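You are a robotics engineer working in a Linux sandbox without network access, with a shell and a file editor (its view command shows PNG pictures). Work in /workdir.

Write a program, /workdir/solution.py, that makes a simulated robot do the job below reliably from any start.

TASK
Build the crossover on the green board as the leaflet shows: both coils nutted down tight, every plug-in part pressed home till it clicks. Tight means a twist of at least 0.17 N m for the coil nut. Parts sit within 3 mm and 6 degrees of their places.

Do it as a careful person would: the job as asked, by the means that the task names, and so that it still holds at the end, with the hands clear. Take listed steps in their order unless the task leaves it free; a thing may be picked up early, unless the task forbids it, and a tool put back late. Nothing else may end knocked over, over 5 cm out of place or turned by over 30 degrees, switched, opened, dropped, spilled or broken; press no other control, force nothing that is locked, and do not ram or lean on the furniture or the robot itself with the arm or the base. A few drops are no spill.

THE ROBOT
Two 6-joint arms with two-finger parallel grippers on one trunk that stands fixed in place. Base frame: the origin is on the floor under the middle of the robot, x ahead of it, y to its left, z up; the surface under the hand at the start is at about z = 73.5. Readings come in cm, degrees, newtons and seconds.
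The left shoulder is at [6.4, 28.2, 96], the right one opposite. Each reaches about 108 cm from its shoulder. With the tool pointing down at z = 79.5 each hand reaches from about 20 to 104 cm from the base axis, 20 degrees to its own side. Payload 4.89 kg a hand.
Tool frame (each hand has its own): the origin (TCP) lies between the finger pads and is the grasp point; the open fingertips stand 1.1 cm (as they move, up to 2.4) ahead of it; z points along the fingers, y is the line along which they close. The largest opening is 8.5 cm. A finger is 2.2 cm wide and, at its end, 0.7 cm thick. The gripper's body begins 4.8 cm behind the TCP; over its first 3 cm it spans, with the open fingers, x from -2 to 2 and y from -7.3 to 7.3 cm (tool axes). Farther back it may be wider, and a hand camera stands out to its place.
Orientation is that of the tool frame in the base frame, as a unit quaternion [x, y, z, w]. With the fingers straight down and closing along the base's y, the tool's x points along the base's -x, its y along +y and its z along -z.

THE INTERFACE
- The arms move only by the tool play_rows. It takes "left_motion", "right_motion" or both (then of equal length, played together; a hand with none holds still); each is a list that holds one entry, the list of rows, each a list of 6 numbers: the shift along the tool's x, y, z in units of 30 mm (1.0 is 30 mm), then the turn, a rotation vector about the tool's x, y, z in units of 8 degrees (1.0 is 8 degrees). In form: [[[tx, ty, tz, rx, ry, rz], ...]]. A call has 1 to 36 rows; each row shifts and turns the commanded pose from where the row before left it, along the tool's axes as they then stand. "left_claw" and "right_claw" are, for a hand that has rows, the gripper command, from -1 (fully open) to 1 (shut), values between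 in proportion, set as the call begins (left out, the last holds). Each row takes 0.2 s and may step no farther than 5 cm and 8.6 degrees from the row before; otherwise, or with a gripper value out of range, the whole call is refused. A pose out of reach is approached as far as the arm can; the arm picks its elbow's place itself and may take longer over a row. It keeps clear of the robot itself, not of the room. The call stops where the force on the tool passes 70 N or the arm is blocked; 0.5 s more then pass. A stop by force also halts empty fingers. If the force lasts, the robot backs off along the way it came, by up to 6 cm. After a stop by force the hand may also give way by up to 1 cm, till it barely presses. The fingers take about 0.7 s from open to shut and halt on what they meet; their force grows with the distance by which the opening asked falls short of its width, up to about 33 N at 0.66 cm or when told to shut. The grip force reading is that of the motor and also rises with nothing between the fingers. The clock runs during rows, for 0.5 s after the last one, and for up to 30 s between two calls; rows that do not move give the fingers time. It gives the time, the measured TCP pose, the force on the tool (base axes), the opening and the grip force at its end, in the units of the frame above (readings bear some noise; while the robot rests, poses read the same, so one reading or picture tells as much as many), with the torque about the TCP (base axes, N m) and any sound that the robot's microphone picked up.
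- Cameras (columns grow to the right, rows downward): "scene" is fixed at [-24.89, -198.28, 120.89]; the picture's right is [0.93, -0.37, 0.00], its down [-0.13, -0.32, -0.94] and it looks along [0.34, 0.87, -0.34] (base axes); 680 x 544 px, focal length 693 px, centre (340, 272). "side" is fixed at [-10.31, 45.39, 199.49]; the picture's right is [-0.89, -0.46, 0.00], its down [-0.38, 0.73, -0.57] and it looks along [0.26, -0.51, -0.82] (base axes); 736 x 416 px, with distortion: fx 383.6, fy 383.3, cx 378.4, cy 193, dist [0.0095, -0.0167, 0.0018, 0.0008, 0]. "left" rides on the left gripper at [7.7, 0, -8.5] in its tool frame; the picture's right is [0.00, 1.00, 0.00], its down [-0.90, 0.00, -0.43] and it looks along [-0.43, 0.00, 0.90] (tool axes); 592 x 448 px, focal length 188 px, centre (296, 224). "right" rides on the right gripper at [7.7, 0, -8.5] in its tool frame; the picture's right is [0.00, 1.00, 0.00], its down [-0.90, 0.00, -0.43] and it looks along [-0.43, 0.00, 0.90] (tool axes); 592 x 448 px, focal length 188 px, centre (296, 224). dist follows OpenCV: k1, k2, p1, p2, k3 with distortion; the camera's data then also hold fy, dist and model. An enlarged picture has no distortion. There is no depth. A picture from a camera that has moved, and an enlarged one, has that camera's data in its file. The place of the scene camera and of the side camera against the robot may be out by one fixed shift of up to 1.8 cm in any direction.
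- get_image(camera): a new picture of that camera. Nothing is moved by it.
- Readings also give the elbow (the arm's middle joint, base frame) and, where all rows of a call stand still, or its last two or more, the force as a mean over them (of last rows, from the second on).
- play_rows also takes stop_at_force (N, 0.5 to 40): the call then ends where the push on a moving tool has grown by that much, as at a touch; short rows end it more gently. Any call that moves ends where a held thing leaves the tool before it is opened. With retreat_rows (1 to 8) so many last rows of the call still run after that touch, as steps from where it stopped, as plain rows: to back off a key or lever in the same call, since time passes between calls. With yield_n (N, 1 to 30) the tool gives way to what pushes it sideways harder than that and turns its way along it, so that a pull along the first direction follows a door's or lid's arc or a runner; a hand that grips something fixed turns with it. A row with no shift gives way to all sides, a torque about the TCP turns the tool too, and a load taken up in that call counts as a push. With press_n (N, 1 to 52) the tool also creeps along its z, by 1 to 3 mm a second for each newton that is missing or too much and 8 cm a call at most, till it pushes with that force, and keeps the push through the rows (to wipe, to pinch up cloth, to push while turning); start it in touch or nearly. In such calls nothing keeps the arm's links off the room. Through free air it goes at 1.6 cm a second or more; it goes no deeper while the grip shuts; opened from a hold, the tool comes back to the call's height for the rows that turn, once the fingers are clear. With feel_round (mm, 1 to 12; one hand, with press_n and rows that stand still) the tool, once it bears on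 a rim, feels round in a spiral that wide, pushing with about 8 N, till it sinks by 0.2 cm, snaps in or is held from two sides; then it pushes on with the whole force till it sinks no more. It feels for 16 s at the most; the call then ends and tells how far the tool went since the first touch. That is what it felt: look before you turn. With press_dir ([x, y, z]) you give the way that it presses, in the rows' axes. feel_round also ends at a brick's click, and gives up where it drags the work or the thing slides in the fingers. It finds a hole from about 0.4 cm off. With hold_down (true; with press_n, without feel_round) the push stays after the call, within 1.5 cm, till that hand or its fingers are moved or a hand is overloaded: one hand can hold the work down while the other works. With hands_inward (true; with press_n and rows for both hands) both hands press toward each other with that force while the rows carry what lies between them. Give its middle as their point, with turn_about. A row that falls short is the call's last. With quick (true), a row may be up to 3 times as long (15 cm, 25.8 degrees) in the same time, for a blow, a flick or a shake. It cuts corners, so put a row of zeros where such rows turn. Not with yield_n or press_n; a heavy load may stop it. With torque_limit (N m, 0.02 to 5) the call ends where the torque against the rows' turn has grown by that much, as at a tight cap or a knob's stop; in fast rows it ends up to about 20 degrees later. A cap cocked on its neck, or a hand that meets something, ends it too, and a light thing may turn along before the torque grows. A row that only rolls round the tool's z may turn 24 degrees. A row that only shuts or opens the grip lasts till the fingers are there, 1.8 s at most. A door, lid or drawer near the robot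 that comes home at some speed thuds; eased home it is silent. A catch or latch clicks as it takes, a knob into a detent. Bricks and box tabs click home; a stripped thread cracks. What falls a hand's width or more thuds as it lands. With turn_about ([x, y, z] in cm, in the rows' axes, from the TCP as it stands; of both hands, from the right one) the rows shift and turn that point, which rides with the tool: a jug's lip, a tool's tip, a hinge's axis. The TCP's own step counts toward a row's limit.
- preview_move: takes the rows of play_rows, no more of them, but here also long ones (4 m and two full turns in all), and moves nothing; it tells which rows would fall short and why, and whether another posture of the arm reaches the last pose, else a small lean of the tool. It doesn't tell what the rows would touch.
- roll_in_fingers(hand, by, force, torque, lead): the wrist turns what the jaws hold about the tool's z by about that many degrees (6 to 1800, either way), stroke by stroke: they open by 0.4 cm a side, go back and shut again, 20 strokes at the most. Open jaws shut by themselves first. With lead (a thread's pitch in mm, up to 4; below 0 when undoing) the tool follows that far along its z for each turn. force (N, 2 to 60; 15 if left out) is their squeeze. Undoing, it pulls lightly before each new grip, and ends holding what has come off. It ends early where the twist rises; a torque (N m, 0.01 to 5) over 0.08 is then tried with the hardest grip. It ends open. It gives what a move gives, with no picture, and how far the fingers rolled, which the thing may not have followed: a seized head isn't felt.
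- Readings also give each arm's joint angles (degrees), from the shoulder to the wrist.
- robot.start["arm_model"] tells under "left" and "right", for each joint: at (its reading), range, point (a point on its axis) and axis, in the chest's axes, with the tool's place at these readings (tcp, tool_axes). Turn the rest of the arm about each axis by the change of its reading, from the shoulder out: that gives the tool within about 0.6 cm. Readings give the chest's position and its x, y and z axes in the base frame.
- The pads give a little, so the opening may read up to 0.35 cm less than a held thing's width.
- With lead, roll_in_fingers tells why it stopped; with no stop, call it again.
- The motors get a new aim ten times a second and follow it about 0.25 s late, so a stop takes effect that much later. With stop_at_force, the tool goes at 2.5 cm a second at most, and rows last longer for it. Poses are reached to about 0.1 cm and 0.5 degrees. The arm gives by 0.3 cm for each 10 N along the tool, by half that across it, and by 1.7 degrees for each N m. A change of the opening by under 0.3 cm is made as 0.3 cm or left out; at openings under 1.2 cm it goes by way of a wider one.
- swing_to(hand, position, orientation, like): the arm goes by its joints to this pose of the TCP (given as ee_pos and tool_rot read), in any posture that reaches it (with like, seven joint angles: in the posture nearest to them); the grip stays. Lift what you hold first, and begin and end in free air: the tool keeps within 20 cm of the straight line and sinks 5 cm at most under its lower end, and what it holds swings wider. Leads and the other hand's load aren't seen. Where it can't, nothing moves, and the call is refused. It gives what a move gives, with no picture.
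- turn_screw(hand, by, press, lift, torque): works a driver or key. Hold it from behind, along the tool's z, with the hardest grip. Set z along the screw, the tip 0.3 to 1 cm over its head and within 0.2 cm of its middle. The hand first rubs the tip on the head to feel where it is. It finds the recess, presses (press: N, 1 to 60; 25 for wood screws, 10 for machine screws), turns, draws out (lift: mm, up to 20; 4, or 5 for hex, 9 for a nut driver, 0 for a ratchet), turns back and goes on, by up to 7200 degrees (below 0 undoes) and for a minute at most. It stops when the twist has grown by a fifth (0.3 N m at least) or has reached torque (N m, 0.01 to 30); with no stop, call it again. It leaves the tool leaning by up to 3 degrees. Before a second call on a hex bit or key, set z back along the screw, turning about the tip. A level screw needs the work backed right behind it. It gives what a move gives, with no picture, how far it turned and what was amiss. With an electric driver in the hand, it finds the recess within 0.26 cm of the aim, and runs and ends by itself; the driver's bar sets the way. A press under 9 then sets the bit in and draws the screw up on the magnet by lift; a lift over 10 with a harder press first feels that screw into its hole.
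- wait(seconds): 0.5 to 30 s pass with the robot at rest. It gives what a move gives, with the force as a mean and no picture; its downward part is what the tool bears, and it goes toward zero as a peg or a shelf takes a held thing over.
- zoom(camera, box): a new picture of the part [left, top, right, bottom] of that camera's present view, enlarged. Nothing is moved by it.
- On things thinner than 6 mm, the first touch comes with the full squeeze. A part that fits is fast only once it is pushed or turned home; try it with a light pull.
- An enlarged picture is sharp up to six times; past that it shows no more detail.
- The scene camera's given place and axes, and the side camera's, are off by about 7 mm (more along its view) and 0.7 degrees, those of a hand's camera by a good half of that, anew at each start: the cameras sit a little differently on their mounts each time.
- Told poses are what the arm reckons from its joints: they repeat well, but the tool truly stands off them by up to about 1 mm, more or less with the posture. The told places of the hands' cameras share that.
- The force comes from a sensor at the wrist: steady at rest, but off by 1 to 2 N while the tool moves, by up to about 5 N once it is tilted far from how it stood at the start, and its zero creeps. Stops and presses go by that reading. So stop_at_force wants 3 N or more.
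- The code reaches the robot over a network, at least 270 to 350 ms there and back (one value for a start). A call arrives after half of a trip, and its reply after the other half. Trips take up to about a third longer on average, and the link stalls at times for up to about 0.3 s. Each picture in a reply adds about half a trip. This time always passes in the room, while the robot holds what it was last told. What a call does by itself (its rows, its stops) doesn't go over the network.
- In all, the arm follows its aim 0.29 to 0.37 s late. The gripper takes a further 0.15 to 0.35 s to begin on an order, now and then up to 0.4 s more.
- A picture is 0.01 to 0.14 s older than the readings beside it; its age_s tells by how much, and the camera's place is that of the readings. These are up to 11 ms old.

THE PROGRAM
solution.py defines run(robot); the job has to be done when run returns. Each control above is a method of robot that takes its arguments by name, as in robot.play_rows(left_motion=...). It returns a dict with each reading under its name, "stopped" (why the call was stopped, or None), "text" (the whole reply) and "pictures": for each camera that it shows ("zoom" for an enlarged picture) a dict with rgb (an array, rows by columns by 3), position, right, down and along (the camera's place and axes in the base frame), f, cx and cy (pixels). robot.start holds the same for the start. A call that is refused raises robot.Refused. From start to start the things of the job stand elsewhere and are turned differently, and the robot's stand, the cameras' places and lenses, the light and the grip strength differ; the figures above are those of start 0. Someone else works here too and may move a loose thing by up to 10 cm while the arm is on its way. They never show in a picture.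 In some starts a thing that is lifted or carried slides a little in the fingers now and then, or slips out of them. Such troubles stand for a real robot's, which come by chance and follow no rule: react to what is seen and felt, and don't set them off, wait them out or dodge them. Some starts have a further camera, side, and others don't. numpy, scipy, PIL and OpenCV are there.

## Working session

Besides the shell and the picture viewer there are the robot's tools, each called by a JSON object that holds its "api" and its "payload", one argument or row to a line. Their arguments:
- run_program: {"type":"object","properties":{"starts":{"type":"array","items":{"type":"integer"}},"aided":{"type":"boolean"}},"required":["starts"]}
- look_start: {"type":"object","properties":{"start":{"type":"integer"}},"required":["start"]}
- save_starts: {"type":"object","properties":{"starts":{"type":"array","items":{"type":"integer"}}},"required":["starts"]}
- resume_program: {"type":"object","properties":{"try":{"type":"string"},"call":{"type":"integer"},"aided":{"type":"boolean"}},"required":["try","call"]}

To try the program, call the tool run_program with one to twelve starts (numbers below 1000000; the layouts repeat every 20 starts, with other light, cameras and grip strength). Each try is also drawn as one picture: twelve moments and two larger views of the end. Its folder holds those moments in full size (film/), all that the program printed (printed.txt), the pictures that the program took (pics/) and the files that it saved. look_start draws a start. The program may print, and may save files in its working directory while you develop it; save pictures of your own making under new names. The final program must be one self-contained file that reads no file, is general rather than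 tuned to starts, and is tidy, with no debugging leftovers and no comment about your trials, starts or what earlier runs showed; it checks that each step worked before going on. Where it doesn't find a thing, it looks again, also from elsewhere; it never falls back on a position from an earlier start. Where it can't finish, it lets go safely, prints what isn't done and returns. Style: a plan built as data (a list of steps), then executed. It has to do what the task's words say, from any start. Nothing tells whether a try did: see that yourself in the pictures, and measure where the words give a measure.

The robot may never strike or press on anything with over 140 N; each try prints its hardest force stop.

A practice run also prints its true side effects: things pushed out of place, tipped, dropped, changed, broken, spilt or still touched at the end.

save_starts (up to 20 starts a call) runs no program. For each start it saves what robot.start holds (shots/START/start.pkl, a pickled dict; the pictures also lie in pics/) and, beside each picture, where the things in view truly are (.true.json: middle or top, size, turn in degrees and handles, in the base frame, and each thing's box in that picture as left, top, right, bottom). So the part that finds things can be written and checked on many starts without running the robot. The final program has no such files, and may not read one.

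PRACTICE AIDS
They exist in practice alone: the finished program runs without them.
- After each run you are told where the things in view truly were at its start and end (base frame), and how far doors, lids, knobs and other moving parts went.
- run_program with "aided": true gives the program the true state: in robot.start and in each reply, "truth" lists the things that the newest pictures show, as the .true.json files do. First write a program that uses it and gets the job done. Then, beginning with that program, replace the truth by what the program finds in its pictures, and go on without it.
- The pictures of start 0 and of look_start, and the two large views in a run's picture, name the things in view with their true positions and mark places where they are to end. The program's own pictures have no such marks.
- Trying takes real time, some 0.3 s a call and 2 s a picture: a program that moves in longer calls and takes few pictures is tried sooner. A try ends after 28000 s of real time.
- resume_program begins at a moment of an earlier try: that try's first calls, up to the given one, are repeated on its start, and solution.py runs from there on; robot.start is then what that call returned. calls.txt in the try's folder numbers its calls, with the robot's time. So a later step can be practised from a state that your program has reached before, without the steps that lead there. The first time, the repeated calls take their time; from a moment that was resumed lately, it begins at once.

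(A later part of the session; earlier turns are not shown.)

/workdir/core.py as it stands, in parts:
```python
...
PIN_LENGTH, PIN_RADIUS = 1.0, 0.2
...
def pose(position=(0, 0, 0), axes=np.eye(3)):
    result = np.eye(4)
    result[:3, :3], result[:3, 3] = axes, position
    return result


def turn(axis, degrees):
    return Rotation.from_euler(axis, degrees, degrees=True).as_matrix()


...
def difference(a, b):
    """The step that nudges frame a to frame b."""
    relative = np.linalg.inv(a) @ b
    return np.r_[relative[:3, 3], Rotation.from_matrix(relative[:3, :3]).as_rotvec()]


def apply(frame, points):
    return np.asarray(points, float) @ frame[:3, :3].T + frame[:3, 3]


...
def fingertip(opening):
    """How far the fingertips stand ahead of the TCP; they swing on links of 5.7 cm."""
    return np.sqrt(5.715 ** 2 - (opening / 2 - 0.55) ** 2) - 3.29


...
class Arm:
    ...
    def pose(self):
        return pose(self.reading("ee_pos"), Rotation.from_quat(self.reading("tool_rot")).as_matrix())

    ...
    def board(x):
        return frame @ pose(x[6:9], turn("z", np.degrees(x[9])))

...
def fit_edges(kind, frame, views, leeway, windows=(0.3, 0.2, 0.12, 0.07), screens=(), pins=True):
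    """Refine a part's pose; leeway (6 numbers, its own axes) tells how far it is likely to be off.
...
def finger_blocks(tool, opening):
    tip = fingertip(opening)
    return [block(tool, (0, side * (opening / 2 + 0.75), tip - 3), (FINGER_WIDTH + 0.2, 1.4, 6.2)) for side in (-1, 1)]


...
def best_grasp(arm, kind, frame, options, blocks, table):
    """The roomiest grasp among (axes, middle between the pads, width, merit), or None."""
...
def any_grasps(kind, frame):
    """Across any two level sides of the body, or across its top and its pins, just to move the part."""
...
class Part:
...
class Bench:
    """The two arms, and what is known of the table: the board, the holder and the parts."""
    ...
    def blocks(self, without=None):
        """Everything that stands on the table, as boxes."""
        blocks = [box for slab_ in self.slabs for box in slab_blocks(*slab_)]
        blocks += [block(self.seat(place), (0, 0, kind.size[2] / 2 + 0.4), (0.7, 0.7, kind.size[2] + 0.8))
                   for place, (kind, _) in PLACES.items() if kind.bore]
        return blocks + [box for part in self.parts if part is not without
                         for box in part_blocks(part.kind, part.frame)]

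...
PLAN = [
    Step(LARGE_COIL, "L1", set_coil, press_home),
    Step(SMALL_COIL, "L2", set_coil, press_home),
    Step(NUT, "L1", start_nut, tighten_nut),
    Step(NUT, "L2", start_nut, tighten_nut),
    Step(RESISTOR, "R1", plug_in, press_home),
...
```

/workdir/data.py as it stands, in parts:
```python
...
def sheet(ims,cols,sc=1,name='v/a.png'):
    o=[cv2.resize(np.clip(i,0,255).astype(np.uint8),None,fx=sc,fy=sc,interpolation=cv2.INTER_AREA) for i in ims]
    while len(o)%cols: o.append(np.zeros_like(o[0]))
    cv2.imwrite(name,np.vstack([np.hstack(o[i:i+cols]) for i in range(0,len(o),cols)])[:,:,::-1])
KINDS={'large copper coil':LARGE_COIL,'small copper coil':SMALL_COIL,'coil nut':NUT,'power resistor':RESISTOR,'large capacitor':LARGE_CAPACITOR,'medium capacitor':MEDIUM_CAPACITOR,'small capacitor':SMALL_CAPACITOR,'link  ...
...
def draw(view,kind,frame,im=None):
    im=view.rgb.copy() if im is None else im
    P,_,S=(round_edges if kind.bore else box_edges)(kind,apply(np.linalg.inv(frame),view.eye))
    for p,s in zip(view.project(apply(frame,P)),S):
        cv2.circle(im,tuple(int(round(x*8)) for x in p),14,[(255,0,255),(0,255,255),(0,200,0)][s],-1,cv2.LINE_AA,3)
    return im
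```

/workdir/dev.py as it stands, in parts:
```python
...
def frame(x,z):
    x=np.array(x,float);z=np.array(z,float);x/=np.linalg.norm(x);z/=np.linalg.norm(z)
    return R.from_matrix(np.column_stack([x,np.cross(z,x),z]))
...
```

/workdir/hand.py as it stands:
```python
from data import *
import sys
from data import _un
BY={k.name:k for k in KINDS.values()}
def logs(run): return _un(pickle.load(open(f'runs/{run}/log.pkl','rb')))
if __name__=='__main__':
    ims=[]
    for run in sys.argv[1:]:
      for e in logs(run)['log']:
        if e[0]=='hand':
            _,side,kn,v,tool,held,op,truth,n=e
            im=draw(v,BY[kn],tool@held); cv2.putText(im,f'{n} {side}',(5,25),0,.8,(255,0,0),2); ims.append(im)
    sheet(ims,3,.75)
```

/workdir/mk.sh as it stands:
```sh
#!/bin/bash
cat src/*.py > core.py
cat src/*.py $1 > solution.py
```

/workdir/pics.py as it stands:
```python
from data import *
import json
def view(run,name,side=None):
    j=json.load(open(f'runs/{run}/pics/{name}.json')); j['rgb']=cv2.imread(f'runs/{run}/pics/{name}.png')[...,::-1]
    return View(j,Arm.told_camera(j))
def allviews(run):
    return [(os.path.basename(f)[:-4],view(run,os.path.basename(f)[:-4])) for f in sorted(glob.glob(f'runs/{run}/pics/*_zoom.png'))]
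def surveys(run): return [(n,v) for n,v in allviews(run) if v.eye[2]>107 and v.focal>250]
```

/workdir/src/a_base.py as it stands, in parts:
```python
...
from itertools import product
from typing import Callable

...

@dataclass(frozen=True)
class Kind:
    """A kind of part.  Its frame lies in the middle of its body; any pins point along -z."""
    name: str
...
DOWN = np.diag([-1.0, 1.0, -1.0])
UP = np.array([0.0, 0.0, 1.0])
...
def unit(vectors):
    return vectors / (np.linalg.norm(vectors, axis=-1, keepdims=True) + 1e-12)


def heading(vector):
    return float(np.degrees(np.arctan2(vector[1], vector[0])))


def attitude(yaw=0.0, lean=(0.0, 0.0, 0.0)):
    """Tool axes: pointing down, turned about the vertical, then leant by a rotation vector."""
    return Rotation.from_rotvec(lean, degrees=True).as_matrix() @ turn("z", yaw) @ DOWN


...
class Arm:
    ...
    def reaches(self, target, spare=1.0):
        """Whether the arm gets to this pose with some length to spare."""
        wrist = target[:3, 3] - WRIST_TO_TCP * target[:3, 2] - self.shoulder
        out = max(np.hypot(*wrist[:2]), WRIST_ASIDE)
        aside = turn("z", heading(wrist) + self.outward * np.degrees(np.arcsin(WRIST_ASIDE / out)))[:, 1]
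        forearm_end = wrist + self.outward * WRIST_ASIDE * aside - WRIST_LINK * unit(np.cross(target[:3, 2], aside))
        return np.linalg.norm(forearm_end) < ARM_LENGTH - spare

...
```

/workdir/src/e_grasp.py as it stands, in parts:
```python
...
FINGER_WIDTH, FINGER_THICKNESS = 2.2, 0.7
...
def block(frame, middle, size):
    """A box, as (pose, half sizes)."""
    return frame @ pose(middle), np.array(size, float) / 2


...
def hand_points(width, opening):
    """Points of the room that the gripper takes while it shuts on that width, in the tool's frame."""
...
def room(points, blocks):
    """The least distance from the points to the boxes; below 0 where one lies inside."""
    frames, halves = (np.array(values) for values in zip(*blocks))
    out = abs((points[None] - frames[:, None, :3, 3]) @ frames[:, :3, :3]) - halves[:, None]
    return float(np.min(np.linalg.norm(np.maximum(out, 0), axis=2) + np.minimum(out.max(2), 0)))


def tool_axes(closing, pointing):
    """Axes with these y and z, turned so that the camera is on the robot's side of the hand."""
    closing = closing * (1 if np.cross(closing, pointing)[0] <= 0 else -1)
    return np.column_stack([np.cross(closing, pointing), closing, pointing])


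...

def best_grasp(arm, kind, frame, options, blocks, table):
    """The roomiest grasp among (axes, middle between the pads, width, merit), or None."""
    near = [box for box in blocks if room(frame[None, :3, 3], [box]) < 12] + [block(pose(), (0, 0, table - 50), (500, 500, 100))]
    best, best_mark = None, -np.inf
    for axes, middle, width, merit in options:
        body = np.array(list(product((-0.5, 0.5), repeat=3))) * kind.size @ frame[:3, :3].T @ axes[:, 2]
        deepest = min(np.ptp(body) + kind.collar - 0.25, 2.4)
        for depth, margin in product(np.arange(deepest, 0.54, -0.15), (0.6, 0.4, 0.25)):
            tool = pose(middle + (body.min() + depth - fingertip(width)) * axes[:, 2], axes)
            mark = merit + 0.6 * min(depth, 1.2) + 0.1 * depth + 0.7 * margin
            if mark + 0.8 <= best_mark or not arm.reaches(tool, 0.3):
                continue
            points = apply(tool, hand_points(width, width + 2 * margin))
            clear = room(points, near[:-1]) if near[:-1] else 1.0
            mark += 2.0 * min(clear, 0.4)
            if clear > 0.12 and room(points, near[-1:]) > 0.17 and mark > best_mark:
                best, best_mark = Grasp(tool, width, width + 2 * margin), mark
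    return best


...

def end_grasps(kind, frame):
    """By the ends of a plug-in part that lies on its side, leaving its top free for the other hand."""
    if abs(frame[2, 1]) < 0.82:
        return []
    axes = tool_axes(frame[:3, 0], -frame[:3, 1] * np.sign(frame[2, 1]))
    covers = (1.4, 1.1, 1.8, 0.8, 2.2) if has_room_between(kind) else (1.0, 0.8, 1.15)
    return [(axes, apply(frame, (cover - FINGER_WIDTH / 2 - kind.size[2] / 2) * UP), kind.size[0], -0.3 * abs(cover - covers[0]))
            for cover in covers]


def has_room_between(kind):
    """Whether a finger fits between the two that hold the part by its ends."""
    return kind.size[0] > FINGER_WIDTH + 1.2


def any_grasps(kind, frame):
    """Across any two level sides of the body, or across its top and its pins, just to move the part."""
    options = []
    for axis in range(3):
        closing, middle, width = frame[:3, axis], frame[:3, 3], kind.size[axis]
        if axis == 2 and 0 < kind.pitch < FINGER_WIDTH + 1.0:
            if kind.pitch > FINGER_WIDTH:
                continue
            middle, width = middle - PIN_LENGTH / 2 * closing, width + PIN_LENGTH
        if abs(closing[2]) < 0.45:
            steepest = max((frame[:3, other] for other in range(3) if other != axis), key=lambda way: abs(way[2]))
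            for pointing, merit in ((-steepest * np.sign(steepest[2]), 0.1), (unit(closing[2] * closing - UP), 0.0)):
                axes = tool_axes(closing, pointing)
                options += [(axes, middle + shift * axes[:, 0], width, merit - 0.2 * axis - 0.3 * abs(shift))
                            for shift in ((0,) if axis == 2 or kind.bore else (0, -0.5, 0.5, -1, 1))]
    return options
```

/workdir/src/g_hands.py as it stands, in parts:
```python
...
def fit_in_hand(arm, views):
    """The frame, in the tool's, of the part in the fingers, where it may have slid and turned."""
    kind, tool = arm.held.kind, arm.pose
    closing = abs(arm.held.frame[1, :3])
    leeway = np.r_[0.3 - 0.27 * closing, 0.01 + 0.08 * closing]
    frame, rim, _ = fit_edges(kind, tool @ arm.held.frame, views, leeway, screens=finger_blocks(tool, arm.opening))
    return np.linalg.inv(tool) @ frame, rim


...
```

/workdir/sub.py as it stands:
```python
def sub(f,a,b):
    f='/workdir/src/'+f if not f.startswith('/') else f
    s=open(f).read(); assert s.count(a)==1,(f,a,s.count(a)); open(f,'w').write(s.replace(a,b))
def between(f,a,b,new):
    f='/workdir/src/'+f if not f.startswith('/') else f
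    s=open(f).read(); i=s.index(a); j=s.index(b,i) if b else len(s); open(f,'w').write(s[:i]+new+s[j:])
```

View /workdir/v/a.png

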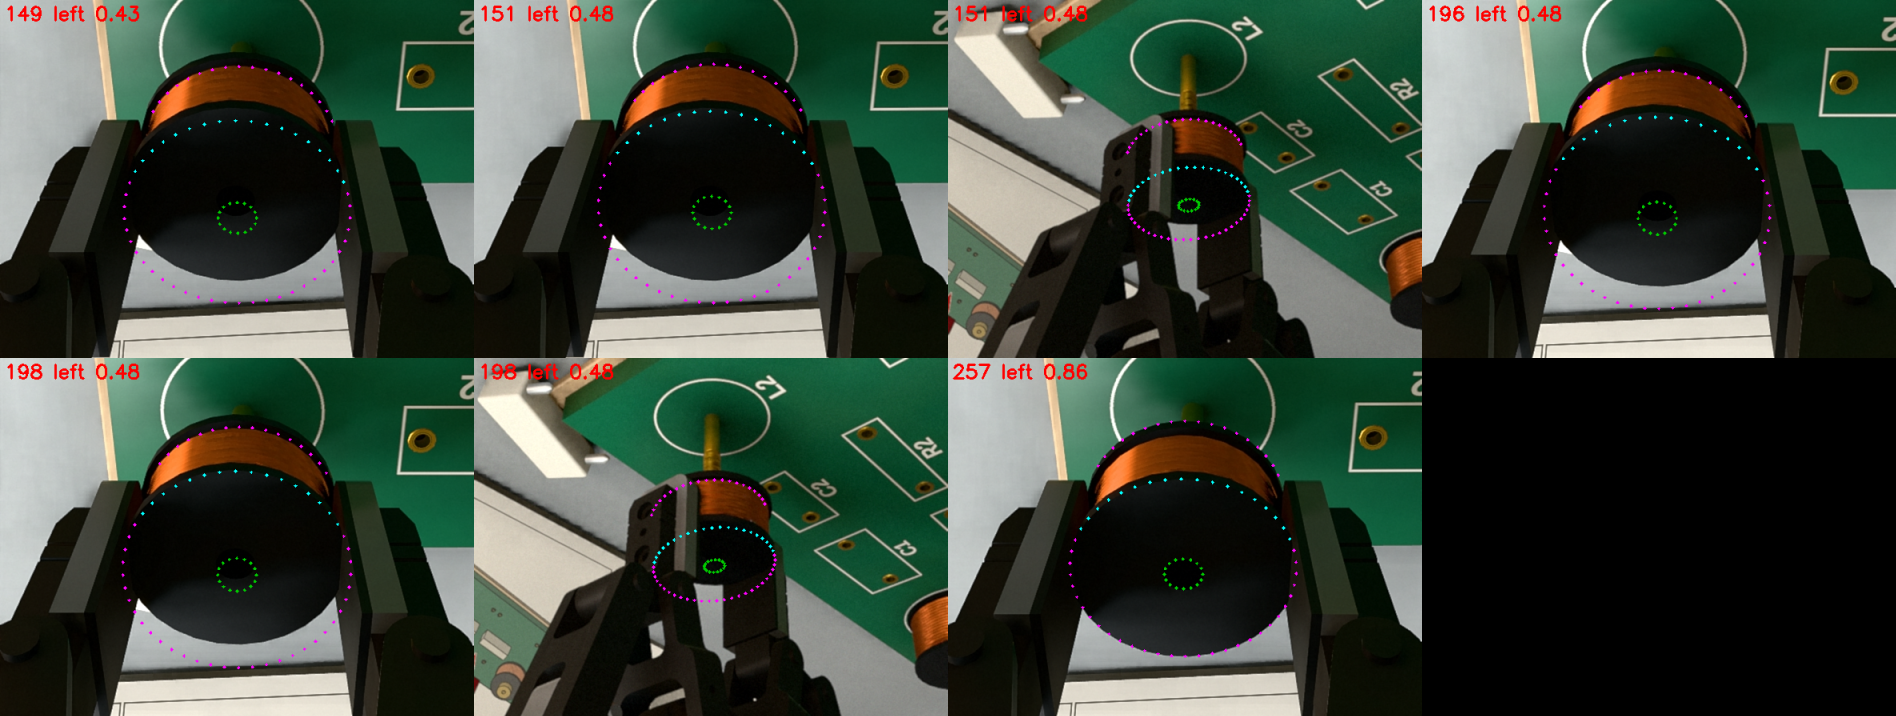

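```bash
cd /workdir && ls runs/019_start42/pics | sed -n '1,400p' | tr '\n' ' ' | cut -c1-1500; echo; sed -n '445,482p' runs/019_start42/calls.txt | cut -c1-200
```

```text
000_left.json 000_left.png 000_right.json 000_right.png 000_scene.json 000_scene.png 000_side.json 000_side.png 003_zoom.json 003_zoom.png 006_zoom.json 006_zoom.png 009_zoom.json 009_zoom.png 011_zoom.json 011_zoom.png 014_zoom.json 014_zoom.png 016_zoom.json 016_zoom.png 019_zoom.json 019_zoom.png 021_zoom.json 021_zoom.png 024_zoom.json 024_zoom.png 028_zoom.json 028_zoom.png 031_zoom.json 031_zoom.png 033_zoom.json 033_zoom.png 036_zoom.json 036_zoom.png 038_zoom.json 038_zoom.png 041_zoom.json 041_zoom.png 043_zoom.json 043_zoom.png 046_zoom.json 046_zoom.png 048_zoom.json 048_zoom.png 051_zoom.json 051_zoom.png 053_zoom.json 053_zoom.png 056_zoom.json 056_zoom.png 058_zoom.json 058_zoom.png 060_zoom.json 060_zoom.png 063_zoom.json 063_zoom.png 065_zoom.json 065_zoom.png 067_zoom.json 067_zoom.png 070_zoom.json 070_zoom.png 072_zoom.json 072_zoom.png 074_zoom.json 074_zoom.png 077_zoom.json 077_zoom.png 079_zoom.json 079_zoom.png 081_zoom.json 081_zoom.png 084_zoom.json 084_zoom.png 087_zoom.json 087_zoom.png 089_zoom.json 089_zoom.png 091_zoom.json 091_zoom.png 094_zoom.json 094_zoom.png 096_zoom.json 096_zoom.png 098_zoom.json 098_zoom.png 101_zoom.json 101_zoom.png 103_zoom.json 103_zoom.png 105_zoom.json 105_zoom.png 108_zoom.json 108_zoom.png 110_zoom.json 110_zoom.png 112_zoom.json 112_zoom.png 116_zoom.json 116_zoom.png 118_zoom.json 118_zoom.png 120_zoom.json 120_zoom.png 123_zoom.json 123_zoom.png 125_zoom.json 125_zoom.png 127_zoom.json 127_zoom.png 129_zoom.js

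445 1107.6 s zoom
446 1109.5 s play_rows
447 1113.3 s play_rows
448 1117.0 s play_rows
449 1118.5 s play_rows
450 1118.8 s zoom
451 1120.3 s play_rows
452 1122.6 s play_rows
453 1125.0 s play_rows
454 1126.7 s play_rows
455 1128.4 s play_rows
456 1130.9 s play_rows
457 1132.6 s play_rows
458 1134.9 s play_rows
459 1136.4 s play_rows
460 1138.1 s play_rows
461 1139.8 s play_rows
462 1141.9 s play_rows
463 1142.2 s zoom
464 1145.8 s play_rows
465 1146.1 s zoom
466 1148.0 s play_rows
467 1148.3 s zoom
468 1150.2 s play_rows
469 1150.5 s zoom
470 1153.4 s play_rows
471 1154.9 s play_rows
472 1155.2 s zoom
473 1156.8 s play_rows
474 1159.1 s play_rows
475 1161.0 s play_rows
476 1162.7 s play_rows
477 1164.4 s play_rows
478 1166.9 s play_rows
479 1168.6 s play_rows
480 1170.9 s play_rows
481 1172.4 s play_rows
482 1174.2 s play_rows
```

```bash
cd /workdir && cat > t9.py <<'E'
from pics import *
ims=[]
for n in (450,465,467,472,494,688):
    try:
        v=view('019_start42',f'{n:03d}_zoom'); im=v.rgb.copy(); cv2.putText(im,f'{n}',(5,25),0,.8,(255,0,0),2); ims.append(im)
    except Exception as e: print(n,e)
sheet(ims,3,1)
E
python t9.py
```

```text
450 [Errno 2] No such file or directory: 'runs/019_start42/pics/450_zoom.json'
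465 [Errno 2] No such file or directory: 'runs/019_start42/pics/465_zoom.json'
467 [Errno 2] No such file or directory: 'runs/019_start42/pics/467_zoom.json'
472 [Errno 2] No such file or directory: 'runs/019_start42/pics/472_zoom.json'
494 [Errno 2] No such file or directory: 'runs/019_start42/pics/494_zoom.json'
```

View /workdir/v/a.png

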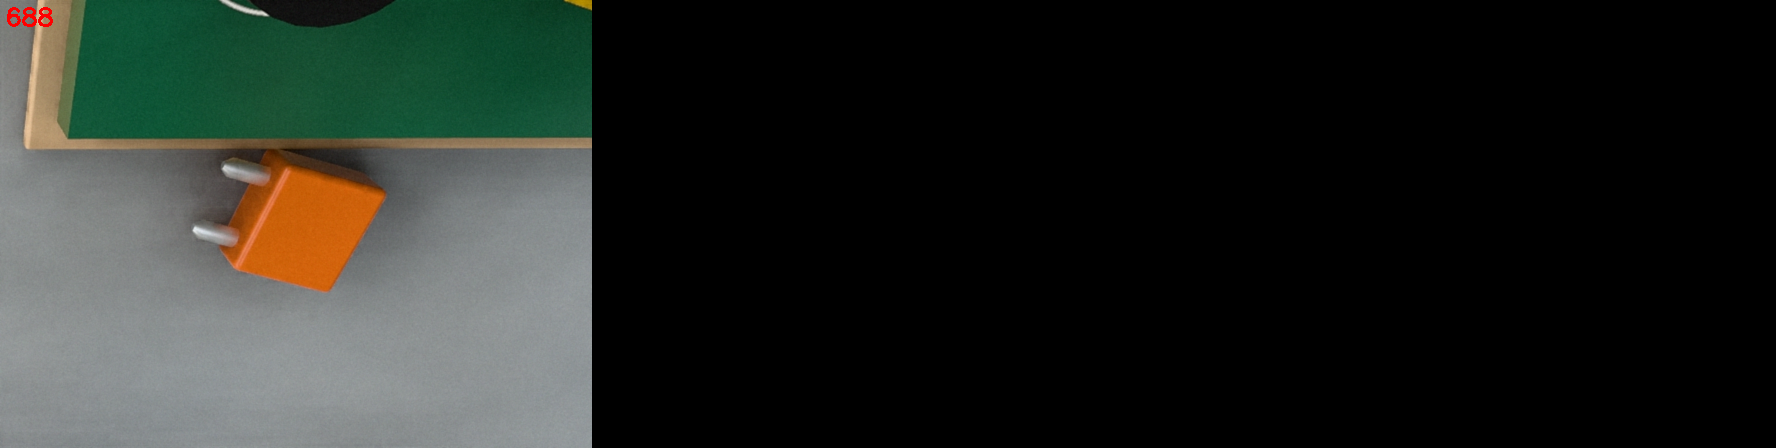

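```bash
cd /workdir && cat > t9.py <<'E'
from hand import *
import time
np.set_printoptions(precision=2,suppress=True,linewidth=200)
for run in sorted(os.listdir('runs')):
    if not os.path.exists(f'runs/{run}/log.pkl') or run<'014': continue
    for e in logs(run)['log']:
        if e[0]=='hand' and len(e)==10:
            _,side,kn,vs,tool,held,op,truth,n,r=e
            kind=BY[kn]
            ts=[t for t in truth if KINDS.get(t['name']) is kind]
            if not ts: continue
            def cen(f): return f[:3,3]-f[:3,2]*(PIN_LENGTH if kind.pitch else kind.collar)/2
            t=min(ts,key=lambda t:np.linalg.norm(cen(tool@held)-t['centre']))
            d=np.array(t['centre'])-cen(tool@held); d2=np.array(t['centre'])-cen(tool@r[0])
            if np.linalg.norm(d)>.27 or np.linalg.norm(d2)>.22 or r[1]<.65:
                print(run,n,side[0],kn,len(vs),'true-before(world)',d,'(tool)',tool[:3,:3].T@d,'true-fit',d2,'rim %.2f'%r[1],'tilt',t['tilt'],'rot',np.degrees(difference(held,r[0])[3:]).round())
E
python t9.py
```

```text
018_start28 408 l large capacitor 1 true-before(world) [ 0.02  0.08 -0.42] (tool) [0.08 0.02 0.42] true-fit [-0.    0.05  0.11] rim 0.82 tilt 1 rot [ 0. -2.  0.]
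018_start28 410 l large capacitor 2 true-before(world) [ 0.02 -0.03 -0.43] (tool) [-0.03  0.02  0.43] true-fit [ 0.02 -0.06  0.11] rim 0.61 tilt 1 rot [ 0.  0. -0.]
018_start28 466 l link plug 2 true-before(world) [-0.07 -0.05 -0.22] (tool) [-0.05 -0.07  0.22] true-fit [-0.08 -0.08  0.08] rim 0.53 tilt 0 rot [-0. -3. -0.]
018_start31 345 l small capacitor 1 true-before(world) [ 0.05  0.02 -0.09] (tool) [0.02 0.05 0.09] true-fit [0.02 0.07 0.21] rim 0.85 tilt 0 rot [-0. -0. -0.]
019_start42 729 l link plug 1 true-before(world) [ 0.01  0.06 -0.29] (tool) [0.06 0.01 0.29] true-fit [ 0.02 -0.05  0.04] rim 0.83 tilt 0 rot [ 0. -1.  0.]
019_start42 731 l link plug 2 true-before(world) [-0.01  0.07 -0.38] (tool) [ 0.07 -0.01  0.38] true-fit [ 0.   -0.   -0.04] rim 0.80 tilt 0 rot [0. 2. 0.]
019_start42 764 l link plug 1 true-before(world) [ 0.01  0.02 -0.37] (tool) [0.02 0.01 0.37] true-fit [ 0.02 -0.05  0.03] rim 0.83 tilt 1 rot [ 0. -1.  0.]
019_start42 766 l link plug 2 true-before(world) [ 0.01  0.   -0.38] (tool) [0.   0.01 0.38] true-fit [ 0.03 -0.09 -0.01] rim 0.90 tilt 1 rot [ 0. -1.  0.]
019_start47 251 l resistor 1 true-before(world) [ 0.1  -0.02  0.23] (tool) [-0.02  0.1  -0.23] true-fit [ 0.1  -0.    0.21] rim 0.79 tilt 1 rot [-0. -8.  0.]
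019_start50 149 l small coil 1 true-before(world) [-0.08 -0.05 -0.45] (tool) [ 0.08 -0.06  0.45] true-fit [-0.2  -0.04 -0.43] rim 0.43 tilt 1 rot [-0. -2. -0.]
019_start50 151 l small coil 2 true-before(world) [-0.09 -0.05 -0.47] (tool) [ 0.09 -0.06  0.47] true-fit [-0.16 -0.05 -0.42] rim 0.48 tilt 1 rot [-0. -5.  0.]
019_start50 162 l small coil 2 true-before(world) [-0.17 -0.04 -0.41] (tool) [ 0.13 -0.04  0.42] true-fit [-0.14 -0.03 -0.49] rim 0.47 tilt 6 rot [-0. -3.  0.]
019_start50 196 l small coil 1 true-before(world) [-0.1   0.03 -0.39] (tool) [0.09 0.03 0.39] true-fit [-0.28  0.05 -0.3 ] rim 0.48 tilt 1 rot [-0. -6. -0.]
019_start50 198 l small coil 2 true-before(world) [-0.01  0.01 -0.38] (tool) [0.   0.01 0.38] true-fit [-0.1   0.01 -0.38] rim 0.48 tilt 1 rot [-0. -7.  0.]
019_start50 209 l small coil 2 true-before(world) [-0.15  0.01 -0.34] (tool) [0.1  0.01 0.36] true-fit [-0.15  0.02 -0.46] rim 0.47 tilt 7 rot [-0. -2. -0.]
019_start50 223 l small coil 2 true-before(world) [-0.2  -0.02 -0.51] (tool) [ 0.13 -0.01  0.53] true-fit [-0.16  0.   -0.54] rim 0.45 tilt 9 rot [-0. -0. -0.]
```

```bash
cd /workdir && python - <<'E'
from sub import *
sub('g_hands.py','''    frame, rim, _ = fit_edges(kind, tool @ arm.held.frame, views, leeway, screens=finger_blocks(tool, arm.opening))
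    return np.linalg.inv(tool) @ frame, rim
''','''    fingers = finger_blocks(tool, arm.opening)
    slides = [(x, 0.0, z) for x in (0.0, -0.35, 0.35) for z in (0.0, 0.4, 0.8, -0.4)]
    fits = [fit_edges(kind, tool @ pose(slide) @ arm.held.frame, views, leeway, screens=fingers) for slide in slides]
    (frame, rim, _), _ = max(zip(fits, slides), key=lambda pair: pair[0][1] - 0.1 * np.linalg.norm(pair[1]))
    return np.linalg.inv(tool) @ frame, rim
''')
E
./mk.sh spy.py; cat > t10.py <<'E'
from hand import *
import time,types
from multiprocessing import Pool
np.set_printoptions(precision=2,suppress=True,linewidth=200)
def do(run):
    out=[]
    for e in logs(run)['log']:
        if e[0]=='hand' and len(e)==10:
            _,side,kn,vs,tool,held,op,truth,n,r=e
            kind=BY[kn]
            ts=[t for t in truth if KINDS.get(t['name']) is kind]
            if not ts: continue
            def cen(f): return f[:3,3]-f[:3,2]*(PIN_LENGTH if kind.pitch else kind.collar)/2
            t=min(ts,key=lambda t:np.linalg.norm(cen(tool@held)-t['centre']))
            arm=types.SimpleNamespace(held=Part(kind,held),pose=tool,opening=op)
            t0=time.process_time(); r2=fit_in_hand(arm,vs); dt=time.process_time()-t0
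            d1=np.array(t['centre'])-cen(tool@r[0]); d2=np.array(t['centre'])-cen(tool@r2[0])
            out.append((run,n,side[0],kn,len(vs),d1,r[1],d2,r2[1],dt,np.degrees(difference(r[0],r2[0])[3:])))
    return out
if __name__=='__main__':
    runs=[r for r in sorted(os.listdir('runs')) if os.path.exists(f'runs/{r}/log.pkl') and r>='014']
    res=sum(Pool(4).map(do,runs),[])
    for o in res:
        if np.linalg.norm(o[5]-o[7])>.06 or o[8]<.65 or abs(o[10]).max()>2: print(*o[:5],'old',o[5],'%.2f'%o[6],'new',o[7],'%.2f'%o[8],o[10].round())
    print(len(res),'rms',np.sqrt(np.mean([o[5]**2 for o in res],0)),np.sqrt(np.mean([o[7]**2 for o in res],0)),'time',np.mean([o[9] for o in res]), 'rim pct',np.percentile([o[8] for o in res],[0,2,5,10,50]))
E
nproc; OMP_NUM_THREADS=1 python t10.py
```

```text
2
018_start21 314 l small capacitor 1 old [0.04 0.04 0.06] 0.83 new [0.04 0.12 0.21] 0.87 [0. 0. 0.]
018_start28 399 r large capacitor 2 old [-0.03 -0.05  0.11] 0.72 new [-0.01 -0.03  0.06] 0.82 [-1. -0. -0.]
018_start28 410 l large capacitor 2 old [ 0.02 -0.06  0.11] 0.61 new [ 0.05 -0.04  0.16] 0.74 [-0.  1. -1.]
018_start28 466 l link plug 2 old [-0.08 -0.08  0.08] 0.53 new [-0.08 -0.17  0.2 ] 0.69 [0. 2. 0.]
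018_start31 470 l link plug 1 old [-0.01  0.04  0.15] 0.78 new [-0.01  0.06  0.2 ] 0.81 [ 0.  3. -0.]
019_start42 289 r resistor 2 old [-0.02 -0.07  0.14] 0.85 new [-0.03 -0.03  0.03] 0.89 [ 8.  0. -0.]
019_start47 251 l resistor 1 old [ 0.1  -0.    0.21] 0.79 new [ 0.1   0.05 -0.02] 0.86 [-0.  9. -0.]
019_start50 149 l small coil 1 old [-0.2  -0.04 -0.43] 0.43 new [-0.11 -0.02 -0.02] 0.86 [-0.  3.  0.]
019_start50 151 l small coil 2 old [-0.16 -0.05 -0.42] 0.48 new [-0.1  -0.02  0.  ] 0.72 [-0.  4.  0.]
019_start50 162 l small coil 2 old [-0.14 -0.03 -0.49] 0.47 new [-0.07 -0.01  0.  ] 0.74 [-0.  7.  0.]
019_start50 196 l small coil 1 old [-0.28  0.05 -0.3 ] 0.48 new [-0.14  0.05 -0.  ] 0.87 [0. 6. 0.]
019_start50 198 l small coil 2 old [-0.1   0.01 -0.38] 0.48 new [-0.03  0.04  0.04] 0.74 [-0.  5.  0.]
019_start50 209 l small coil 2 old [-0.15  0.02 -0.46] 0.47 new [-0.08  0.04  0.04] 0.73 [-0.  8.  0.]
019_start50 223 l small coil 2 old [-0.16  0.   -0.54] 0.45 new [-0.07  0.01 -0.03] 0.73 [-0.  8.  0.]
205 rms [0.05 0.06 0.11] [0.05 0.06 0.07] time 0.2229687714439024 rim pct [0.69 0.72 0.74 0.77 0.85]
```

```bash
cd /workdir && cat > t9.py <<'E'
from hand import *
import types
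ims=[]
for run,ns in (('018_start28',(410,466)),('019_start42',(289,))):
  for e in logs(run)['log']:
    if e[0]=='hand' and e[8] in ns:
        _,side,kn,vs,tool,held,op,truth,n,r=e
        arm=types.SimpleNamespace(held=Part(BY[kn],held),pose=tool,opening=op)
        r2=fit_in_hand(arm,vs)
        for rr,l in((r,'old'),(r2,'new')):
          for v in vs:
            im=draw(v,BY[kn],tool@rr[0]); cv2.putText(im,f'{n} {l} {rr[1]:.2f}',(5,25),0,.8,(255,0,0),2); ims.append(im)
sheet(ims,4,.8)
E
python t9.py
```

```text
(no output)
```

View /workdir/v/a.png

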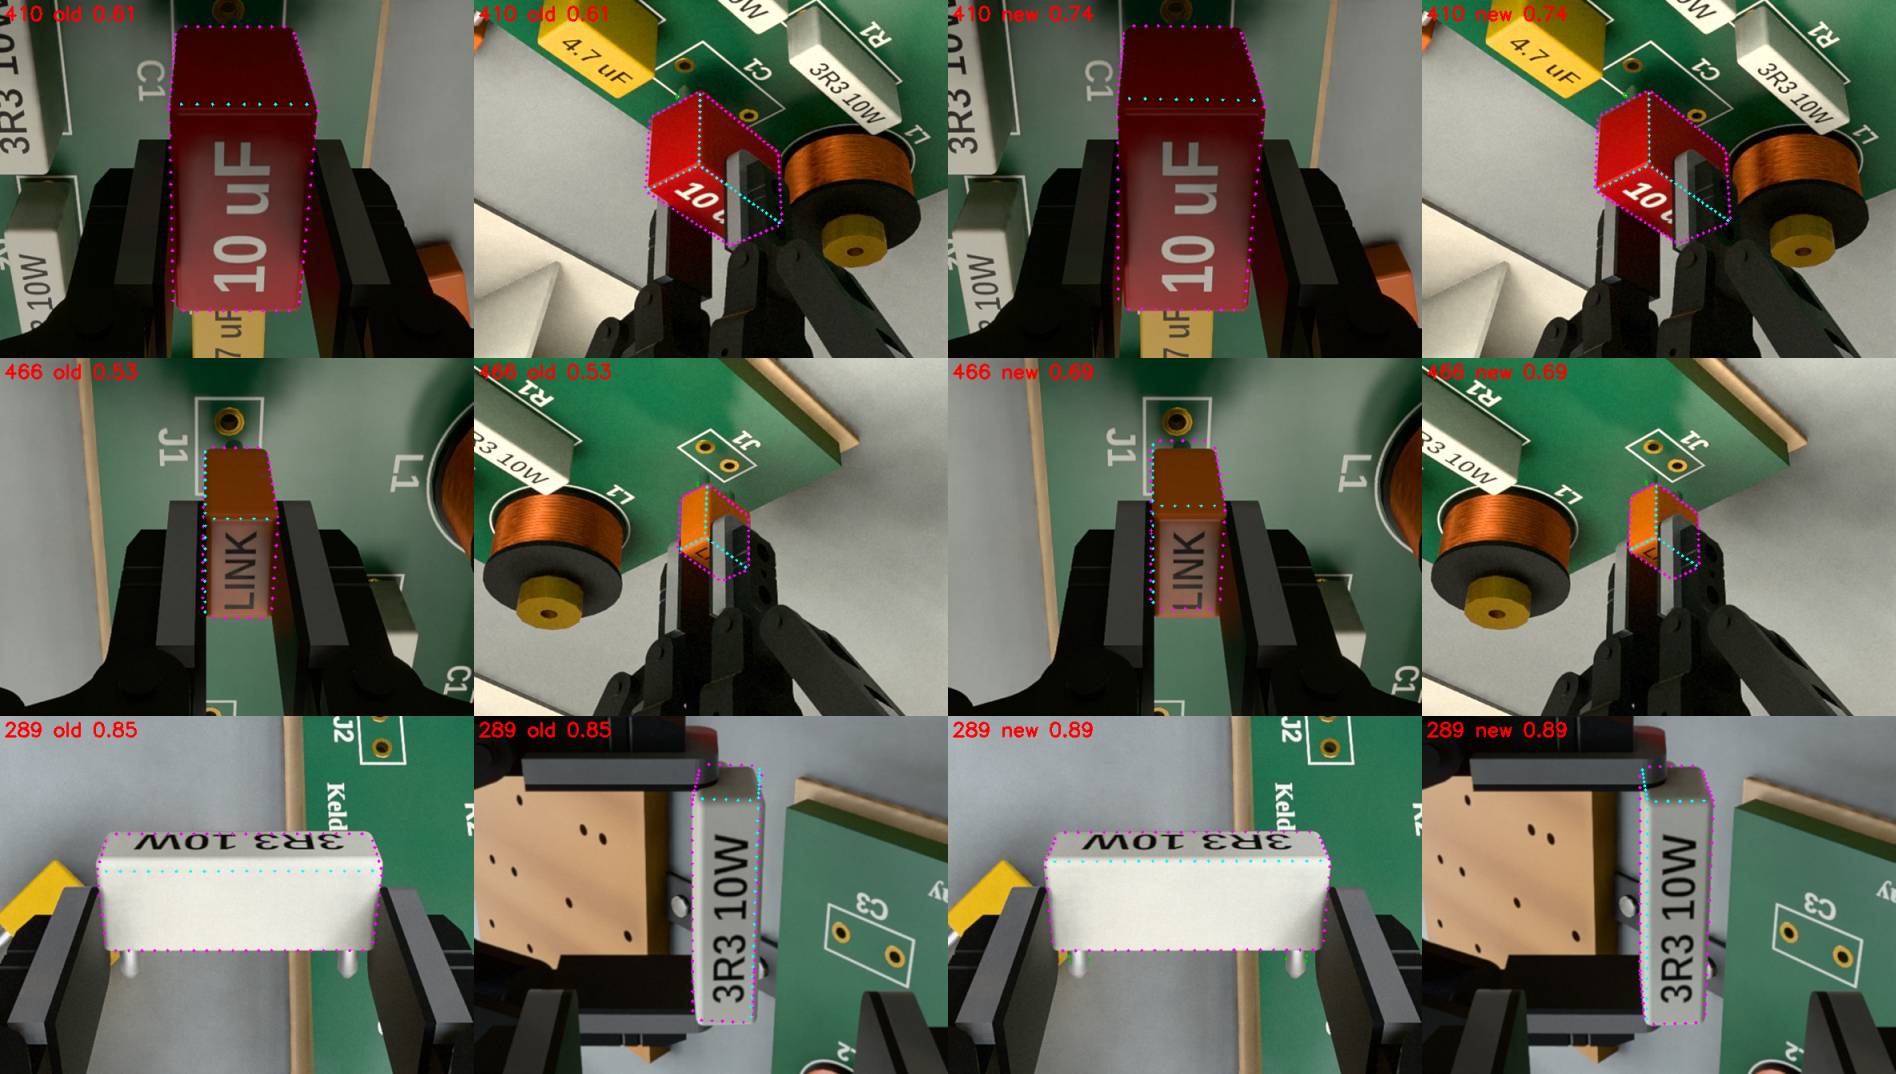

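```bash
cd /workdir && python - <<'E'
from sub import *
sub('g_hands.py','pair[0][1] - 0.1 * np','pair[0][1] - 0.25 * np')
E
./mk.sh spy.py; cat t6.py; cat > t9.py <<'E'
from hand import *
import types
np.set_printoptions(precision=2,suppress=True,linewidth=200)
S=logs('019_start42')['states']
st=S[445]
rob=types.SimpleNamespace(start=st['start'])
b=Bench(rob); b.board=st['board']; b.slabs=st['slabs']
b.loose=[Part(BY[k],f) for k,f in st['loose']]; b.built={s:Part(BY[k],f) for s,(k,f) in zip(PLAN,st['built'])}
print(b.board[:3,3],[(p.kind.name,p.frame[:3,3]) for p in b.loose])
p=b.loose[-1]
for dy,dx,yaw in ((0,0,0),(-3.84,.08,-5)):
    f=pose([dx,dy,0])@p.frame; f[:3,:3]=turn('z',yaw)@f[:3,:3]
    g=best_grasp(b.right,p.kind,f,any_grasps(p.kind,f),b.blocks(without=p),b.table)
    print(f[:3,3],g.tool[:3,3],g.width,g.opening,'tip',apply(g.tool,[0,0,fingertip(g.width)]), 'in part',apply(np.linalg.inv(f)@g.tool,[0,0,fingertip(g.width)]))
E
python t9.py
```

```text
from data import *
import json,types,time
fits=pickle.load(open('fits.pkl','rb'))
fit_by={}
for f in files():
    for i,c in enumerate(load(f)['close']): fit_by[(num(f),tuple(c[0]['centre']))]=fits[(num(f),i)]
BC={0:(62.5,7),1:(52.5,-3),2:(52.5,2),3:(62.5,2),4:(67.5,7),5:(67.5,-3),6:(52.5,-8),7:(67.5,12),8:(72.5,2),9:(57.5,7),10:(67.5,2),11:(72.5,12),12:(72.5,2),13:(62.5,2),14:(72.5,12),15:(67.5,-3),16:(67.5,-3),17:(67.5,2),18:(72.5,7),19:(62.5,-8)}
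t0=time.time()
for s in range(20):
    st=pickle.load(open(f'shots/{s}/start.pkl','rb')); rb=types.SimpleNamespace(start=st); A={h:Arm(rb,h,dict(st)) for h in('left','right')}
    al=json.load(open(f'shots/{s}/pics/000_right.true.json'))['things']; th=[t for t in al if t['name'] in KINDS]
    B=pose([*BC[s],75.1]); fixed=slab_blocks(B,BOARD_SIZE,.6)+slab_blocks(B@pose([-1,-28.5,0]),HOLDER.size,0)
    fr=[]
    for t in th:
        k,Fs=true_frames(t); F=fit_by.get((s,tuple(t['centre'])),Fs[0]); fr.append((k,F))
    for i,(k,F) in enumerate(fr):
        bl=fixed+[b for j,(k2,F2) in enumerate(fr) if j!=i for b in part_blocks(k2,F2)]
        arm=A['left' if k.bore else 'right']
        g=best_grasp(arm,k,F,(round_grasps if k.bore else end_grasps)(k,F),bl,73.5)
        if g is None:
            g2=best_grasp(arm,k,F,any_grasps(k,F),bl,73.5)
            print(s,k.name,(F[:2,3]-BC[s]).round(1),th[i]['yaw'],th[i]['tilt'],'NO DIRECT; relay:',g2 and (g2.width,round(g2.opening-g2.width,2)))
        else:
            cl=room(apply(g.tool,hand_points(g.width,g.opening)),bl); dep=k.size[1 if k.pitch else 2]/2+(g.tool[:3,3]+fingertip(g.width)*g.tool[:3,2]-F[:3,3])@g.tool[:3,2]
            if cl<.3 or g.opening-g.width<.7 or dep<.85: print(s,k.name,(F[:2,3]-BC[s]).round(1),'tight clear',round(cl,2),'margin',round((g.opening-g.width)/2,2),'depth',round(dep,2))
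        for l in al:
            if l['name']=='leaflet':
                L=pose(l['centre'],turn('z',l['yaw']+90)); q=apply(np.linalg.inv(L),corners(k,F))
                if abs(q[:,1]).min()<21 and -9.65-q[:,0].max()<2.5: print('    ',s,k.name,'leaflet gap',round(-9.65-q[:,0].max(),1))
print(time.time()-t0)
[52.5   2.03 75.11] [('link plug', array([ 55.99, -39.56,  74.22])), ('link plug', array([62.32, -2.71, 74.21]))]
[62.32 -2.71 74.21] [62.21 -3.27 76.55] 3.4 4.6 tip [62.23 -3.21 74.25] in part [-0.    0.05 -0.5 ]
[62.4  -6.55 74.21] [62.24 -7.1  76.55] 3.4 4.6 tip [62.27 -7.04 74.25] in part [-0.    0.05 -0.5 ]
```

```bash
cd /workdir && python - <<'E'
from sub import *
sub('e_grasp.py','''@dataclass
class Grasp:
''','''class Way(NamedTuple):
    """A way to take a part."""
    axes: np.ndarray        # of the tool
    middle: np.ndarray      # between the pads
    width: float            # of the part there
    merit: float
    past: float = -np.inf   # how far the fingertips must get past the middle


@dataclass
class Grasp:
''')
sub('a_base.py','from typing import Callable','from typing import Callable, NamedTuple')
between('e_grasp.py','def best_grasp','def end_grasps','''def best_grasp(arm, kind, frame, ways, blocks, table):
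    """The roomiest grasp in one of these ways, or None."""
    near = [box for box in blocks if room(frame[None, :3, 3], [box]) < 15]
    table_top = [block(pose(), (0, 0, table - 50), (500, 500, 100))]
    body = apply(frame, np.array(list(product((-0.5, 0.5), repeat=3))) * kind.size)
    best, best_mark = None, -np.inf
    for axes, middle, width, merit, past in ways:
        along = (body - middle) @ axes[:, 2]
        depths = np.arange(min(np.ptp(along) + kind.collar - 0.25, 3.4), 0.54, -0.15)
        for depth, margin in product(depths[(depths <= 2.4) | (past > -np.inf)], (0.6, 0.4, 0.25)):
            tool = pose(middle + (along.min() + depth - fingertip(width)) * axes[:, 2], axes)
            mark = merit + 0.6 * min(depth, 1.2) + 0.1 * depth + 0.7 * margin
            if mark + 0.8 <= best_mark or along.min() + depth < past or not arm.reaches(tool, 0.3):
                continue
            points = apply(tool, hand_points(width, width + 2 * margin))
            clear = room(points, near) if near else 1.0
            mark += 2.0 * min(clear, 0.4)
            if clear > 0.12 and room(points, table_top) > 0.17 and mark > best_mark:
                best, best_mark = Grasp(tool, width, width + 2 * margin), mark
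    return best


def uprightness(kind, axes):
    """1 for a part that rests as it has to be taken: a nut on its collar, others on either flat side."""
    level = axes[2, 2 if kind.bore else 1]
    return level if kind.collar else abs(level)


def round_grasps(kind, frame):
    """From above, across an upright coil or nut."""
    if uprightness(kind, frame) < 0.9:
        return []
    pointing = -frame[:3, 2] * np.sign(frame[2, 2])
    return [Way(tool_axes(unit(np.cross(pointing, attitude(yaw)[:, 0])), pointing), frame[:3, 3], kind.size[0],
                -abs(yaw) / 900) for yaw in sorted(range(-90, 91, 15), key=abs)]


def tipping_grasps(kind, frame):
    """Across a coil or nut that has fallen over, leaning so that the hand can tip it toward upright."""
    if not kind.bore or uprightness(kind, frame) > 0.5:
        return []
    if abs(frame[2, 2]) > 0.9:
        yaws = range(-90, 91, 30)
    else:
        yaws = [heading(-side * frame[:3, 2]) for side in ((1,) if kind.collar else (1, -1))]
    leaning = [turn("z", yaw) @ turn("y", -25) @ DOWN for yaw in yaws if abs(yaw) < 105]
    return [Way(axes, frame[:3, 3] - shift * axes[:, 0], kind.size[0], -0.5 * shift, past=0.05)
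            for axes in leaning for shift in (0.0, 0.3, 0.6)]


''')
between('e_grasp.py','def end_grasps',None,'''def end_grasps(kind, frame):
    """By the ends of a plug-in part that lies on its side, leaving its top free for the other hand."""
    if uprightness(kind, frame) < 0.82:
        return []
    axes = tool_axes(frame[:3, 0], -frame[:3, 1] * np.sign(frame[2, 1]))
    covers = (1.4, 1.1, 1.8, 0.8, 2.2) if has_room_between(kind) else (1.0, 0.8, 1.15)
    return [Way(axes, apply(frame, (cover - FINGER_WIDTH / 2 - kind.size[2] / 2) * UP), kind.size[0],
                -0.3 * abs(cover - covers[0])) for cover in covers]


def has_room_between(kind):
    """Whether a finger fits between the two that hold the part by its ends."""
    return kind.size[0] > FINGER_WIDTH + 1.2


def any_grasps(kind, frame):
    """Across any two level sides of the body, or across its top and a pin, just to move the part."""
    across = [(axis, (0, 0, 0), kind.size[axis], -0.2 * axis, (0, -0.5, 0.5, -1, 1), -np.inf) for axis in (0, 1)]
    if kind.bore:
        level = unit(np.cross(UP, frame[:3, 2]) + 1e-3 * frame[:3, 0])
        frame = pose(frame[:3, 3], np.column_stack([level, np.cross(frame[:3, 2], level), frame[:3, 2]]))
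        across = [(0, (0, 0, 0), kind.size[0], 0.0, (0,), 0.0)]
    elif kind.pitch > FINGER_WIDTH + 1.0:
        across.append((2, (0, 0, 0), kind.size[2], -0.4, (0,), -np.inf))
    across += [(2, (end * kind.pitch / 2, 0, -PIN_LENGTH / 2), kind.size[2] + PIN_LENGTH, -0.7, (0, -0.6, 0.6), 0.2)
               for end in (-1, 1) if kind.pitch]
    ways = []
    for axis, middle, width, merit, shifts, past in across:
        closing = frame[:3, axis]
        steepest = max((frame[:3, other] for other in range(3) if other != axis), key=lambda way: abs(way[2]))
        for pointing, bonus in ((-steepest * np.sign(steepest[2]), 0.1), (unit(closing[2] * closing - UP), 0.0)):
            axes = tool_axes(closing, pointing)
            ways += [Way(axes, apply(frame, middle) + shift * axes[:, 0], width, merit + bonus - 0.3 * abs(shift), past)
                     for shift in shifts if abs(closing[2]) < 0.45]
    return ways
''')
E
grep -n "gently" src/*.py
```

```text
src/g_hands.py:49:def pick(bench, arm, part, grasp, gently=False):
src/g_hands.py:64:    arm.grip(grasp.width - 0.35 if gently else 0)
src/g_hands.py:117:                pick(bench, mover, part, grasp, gently=True)
```

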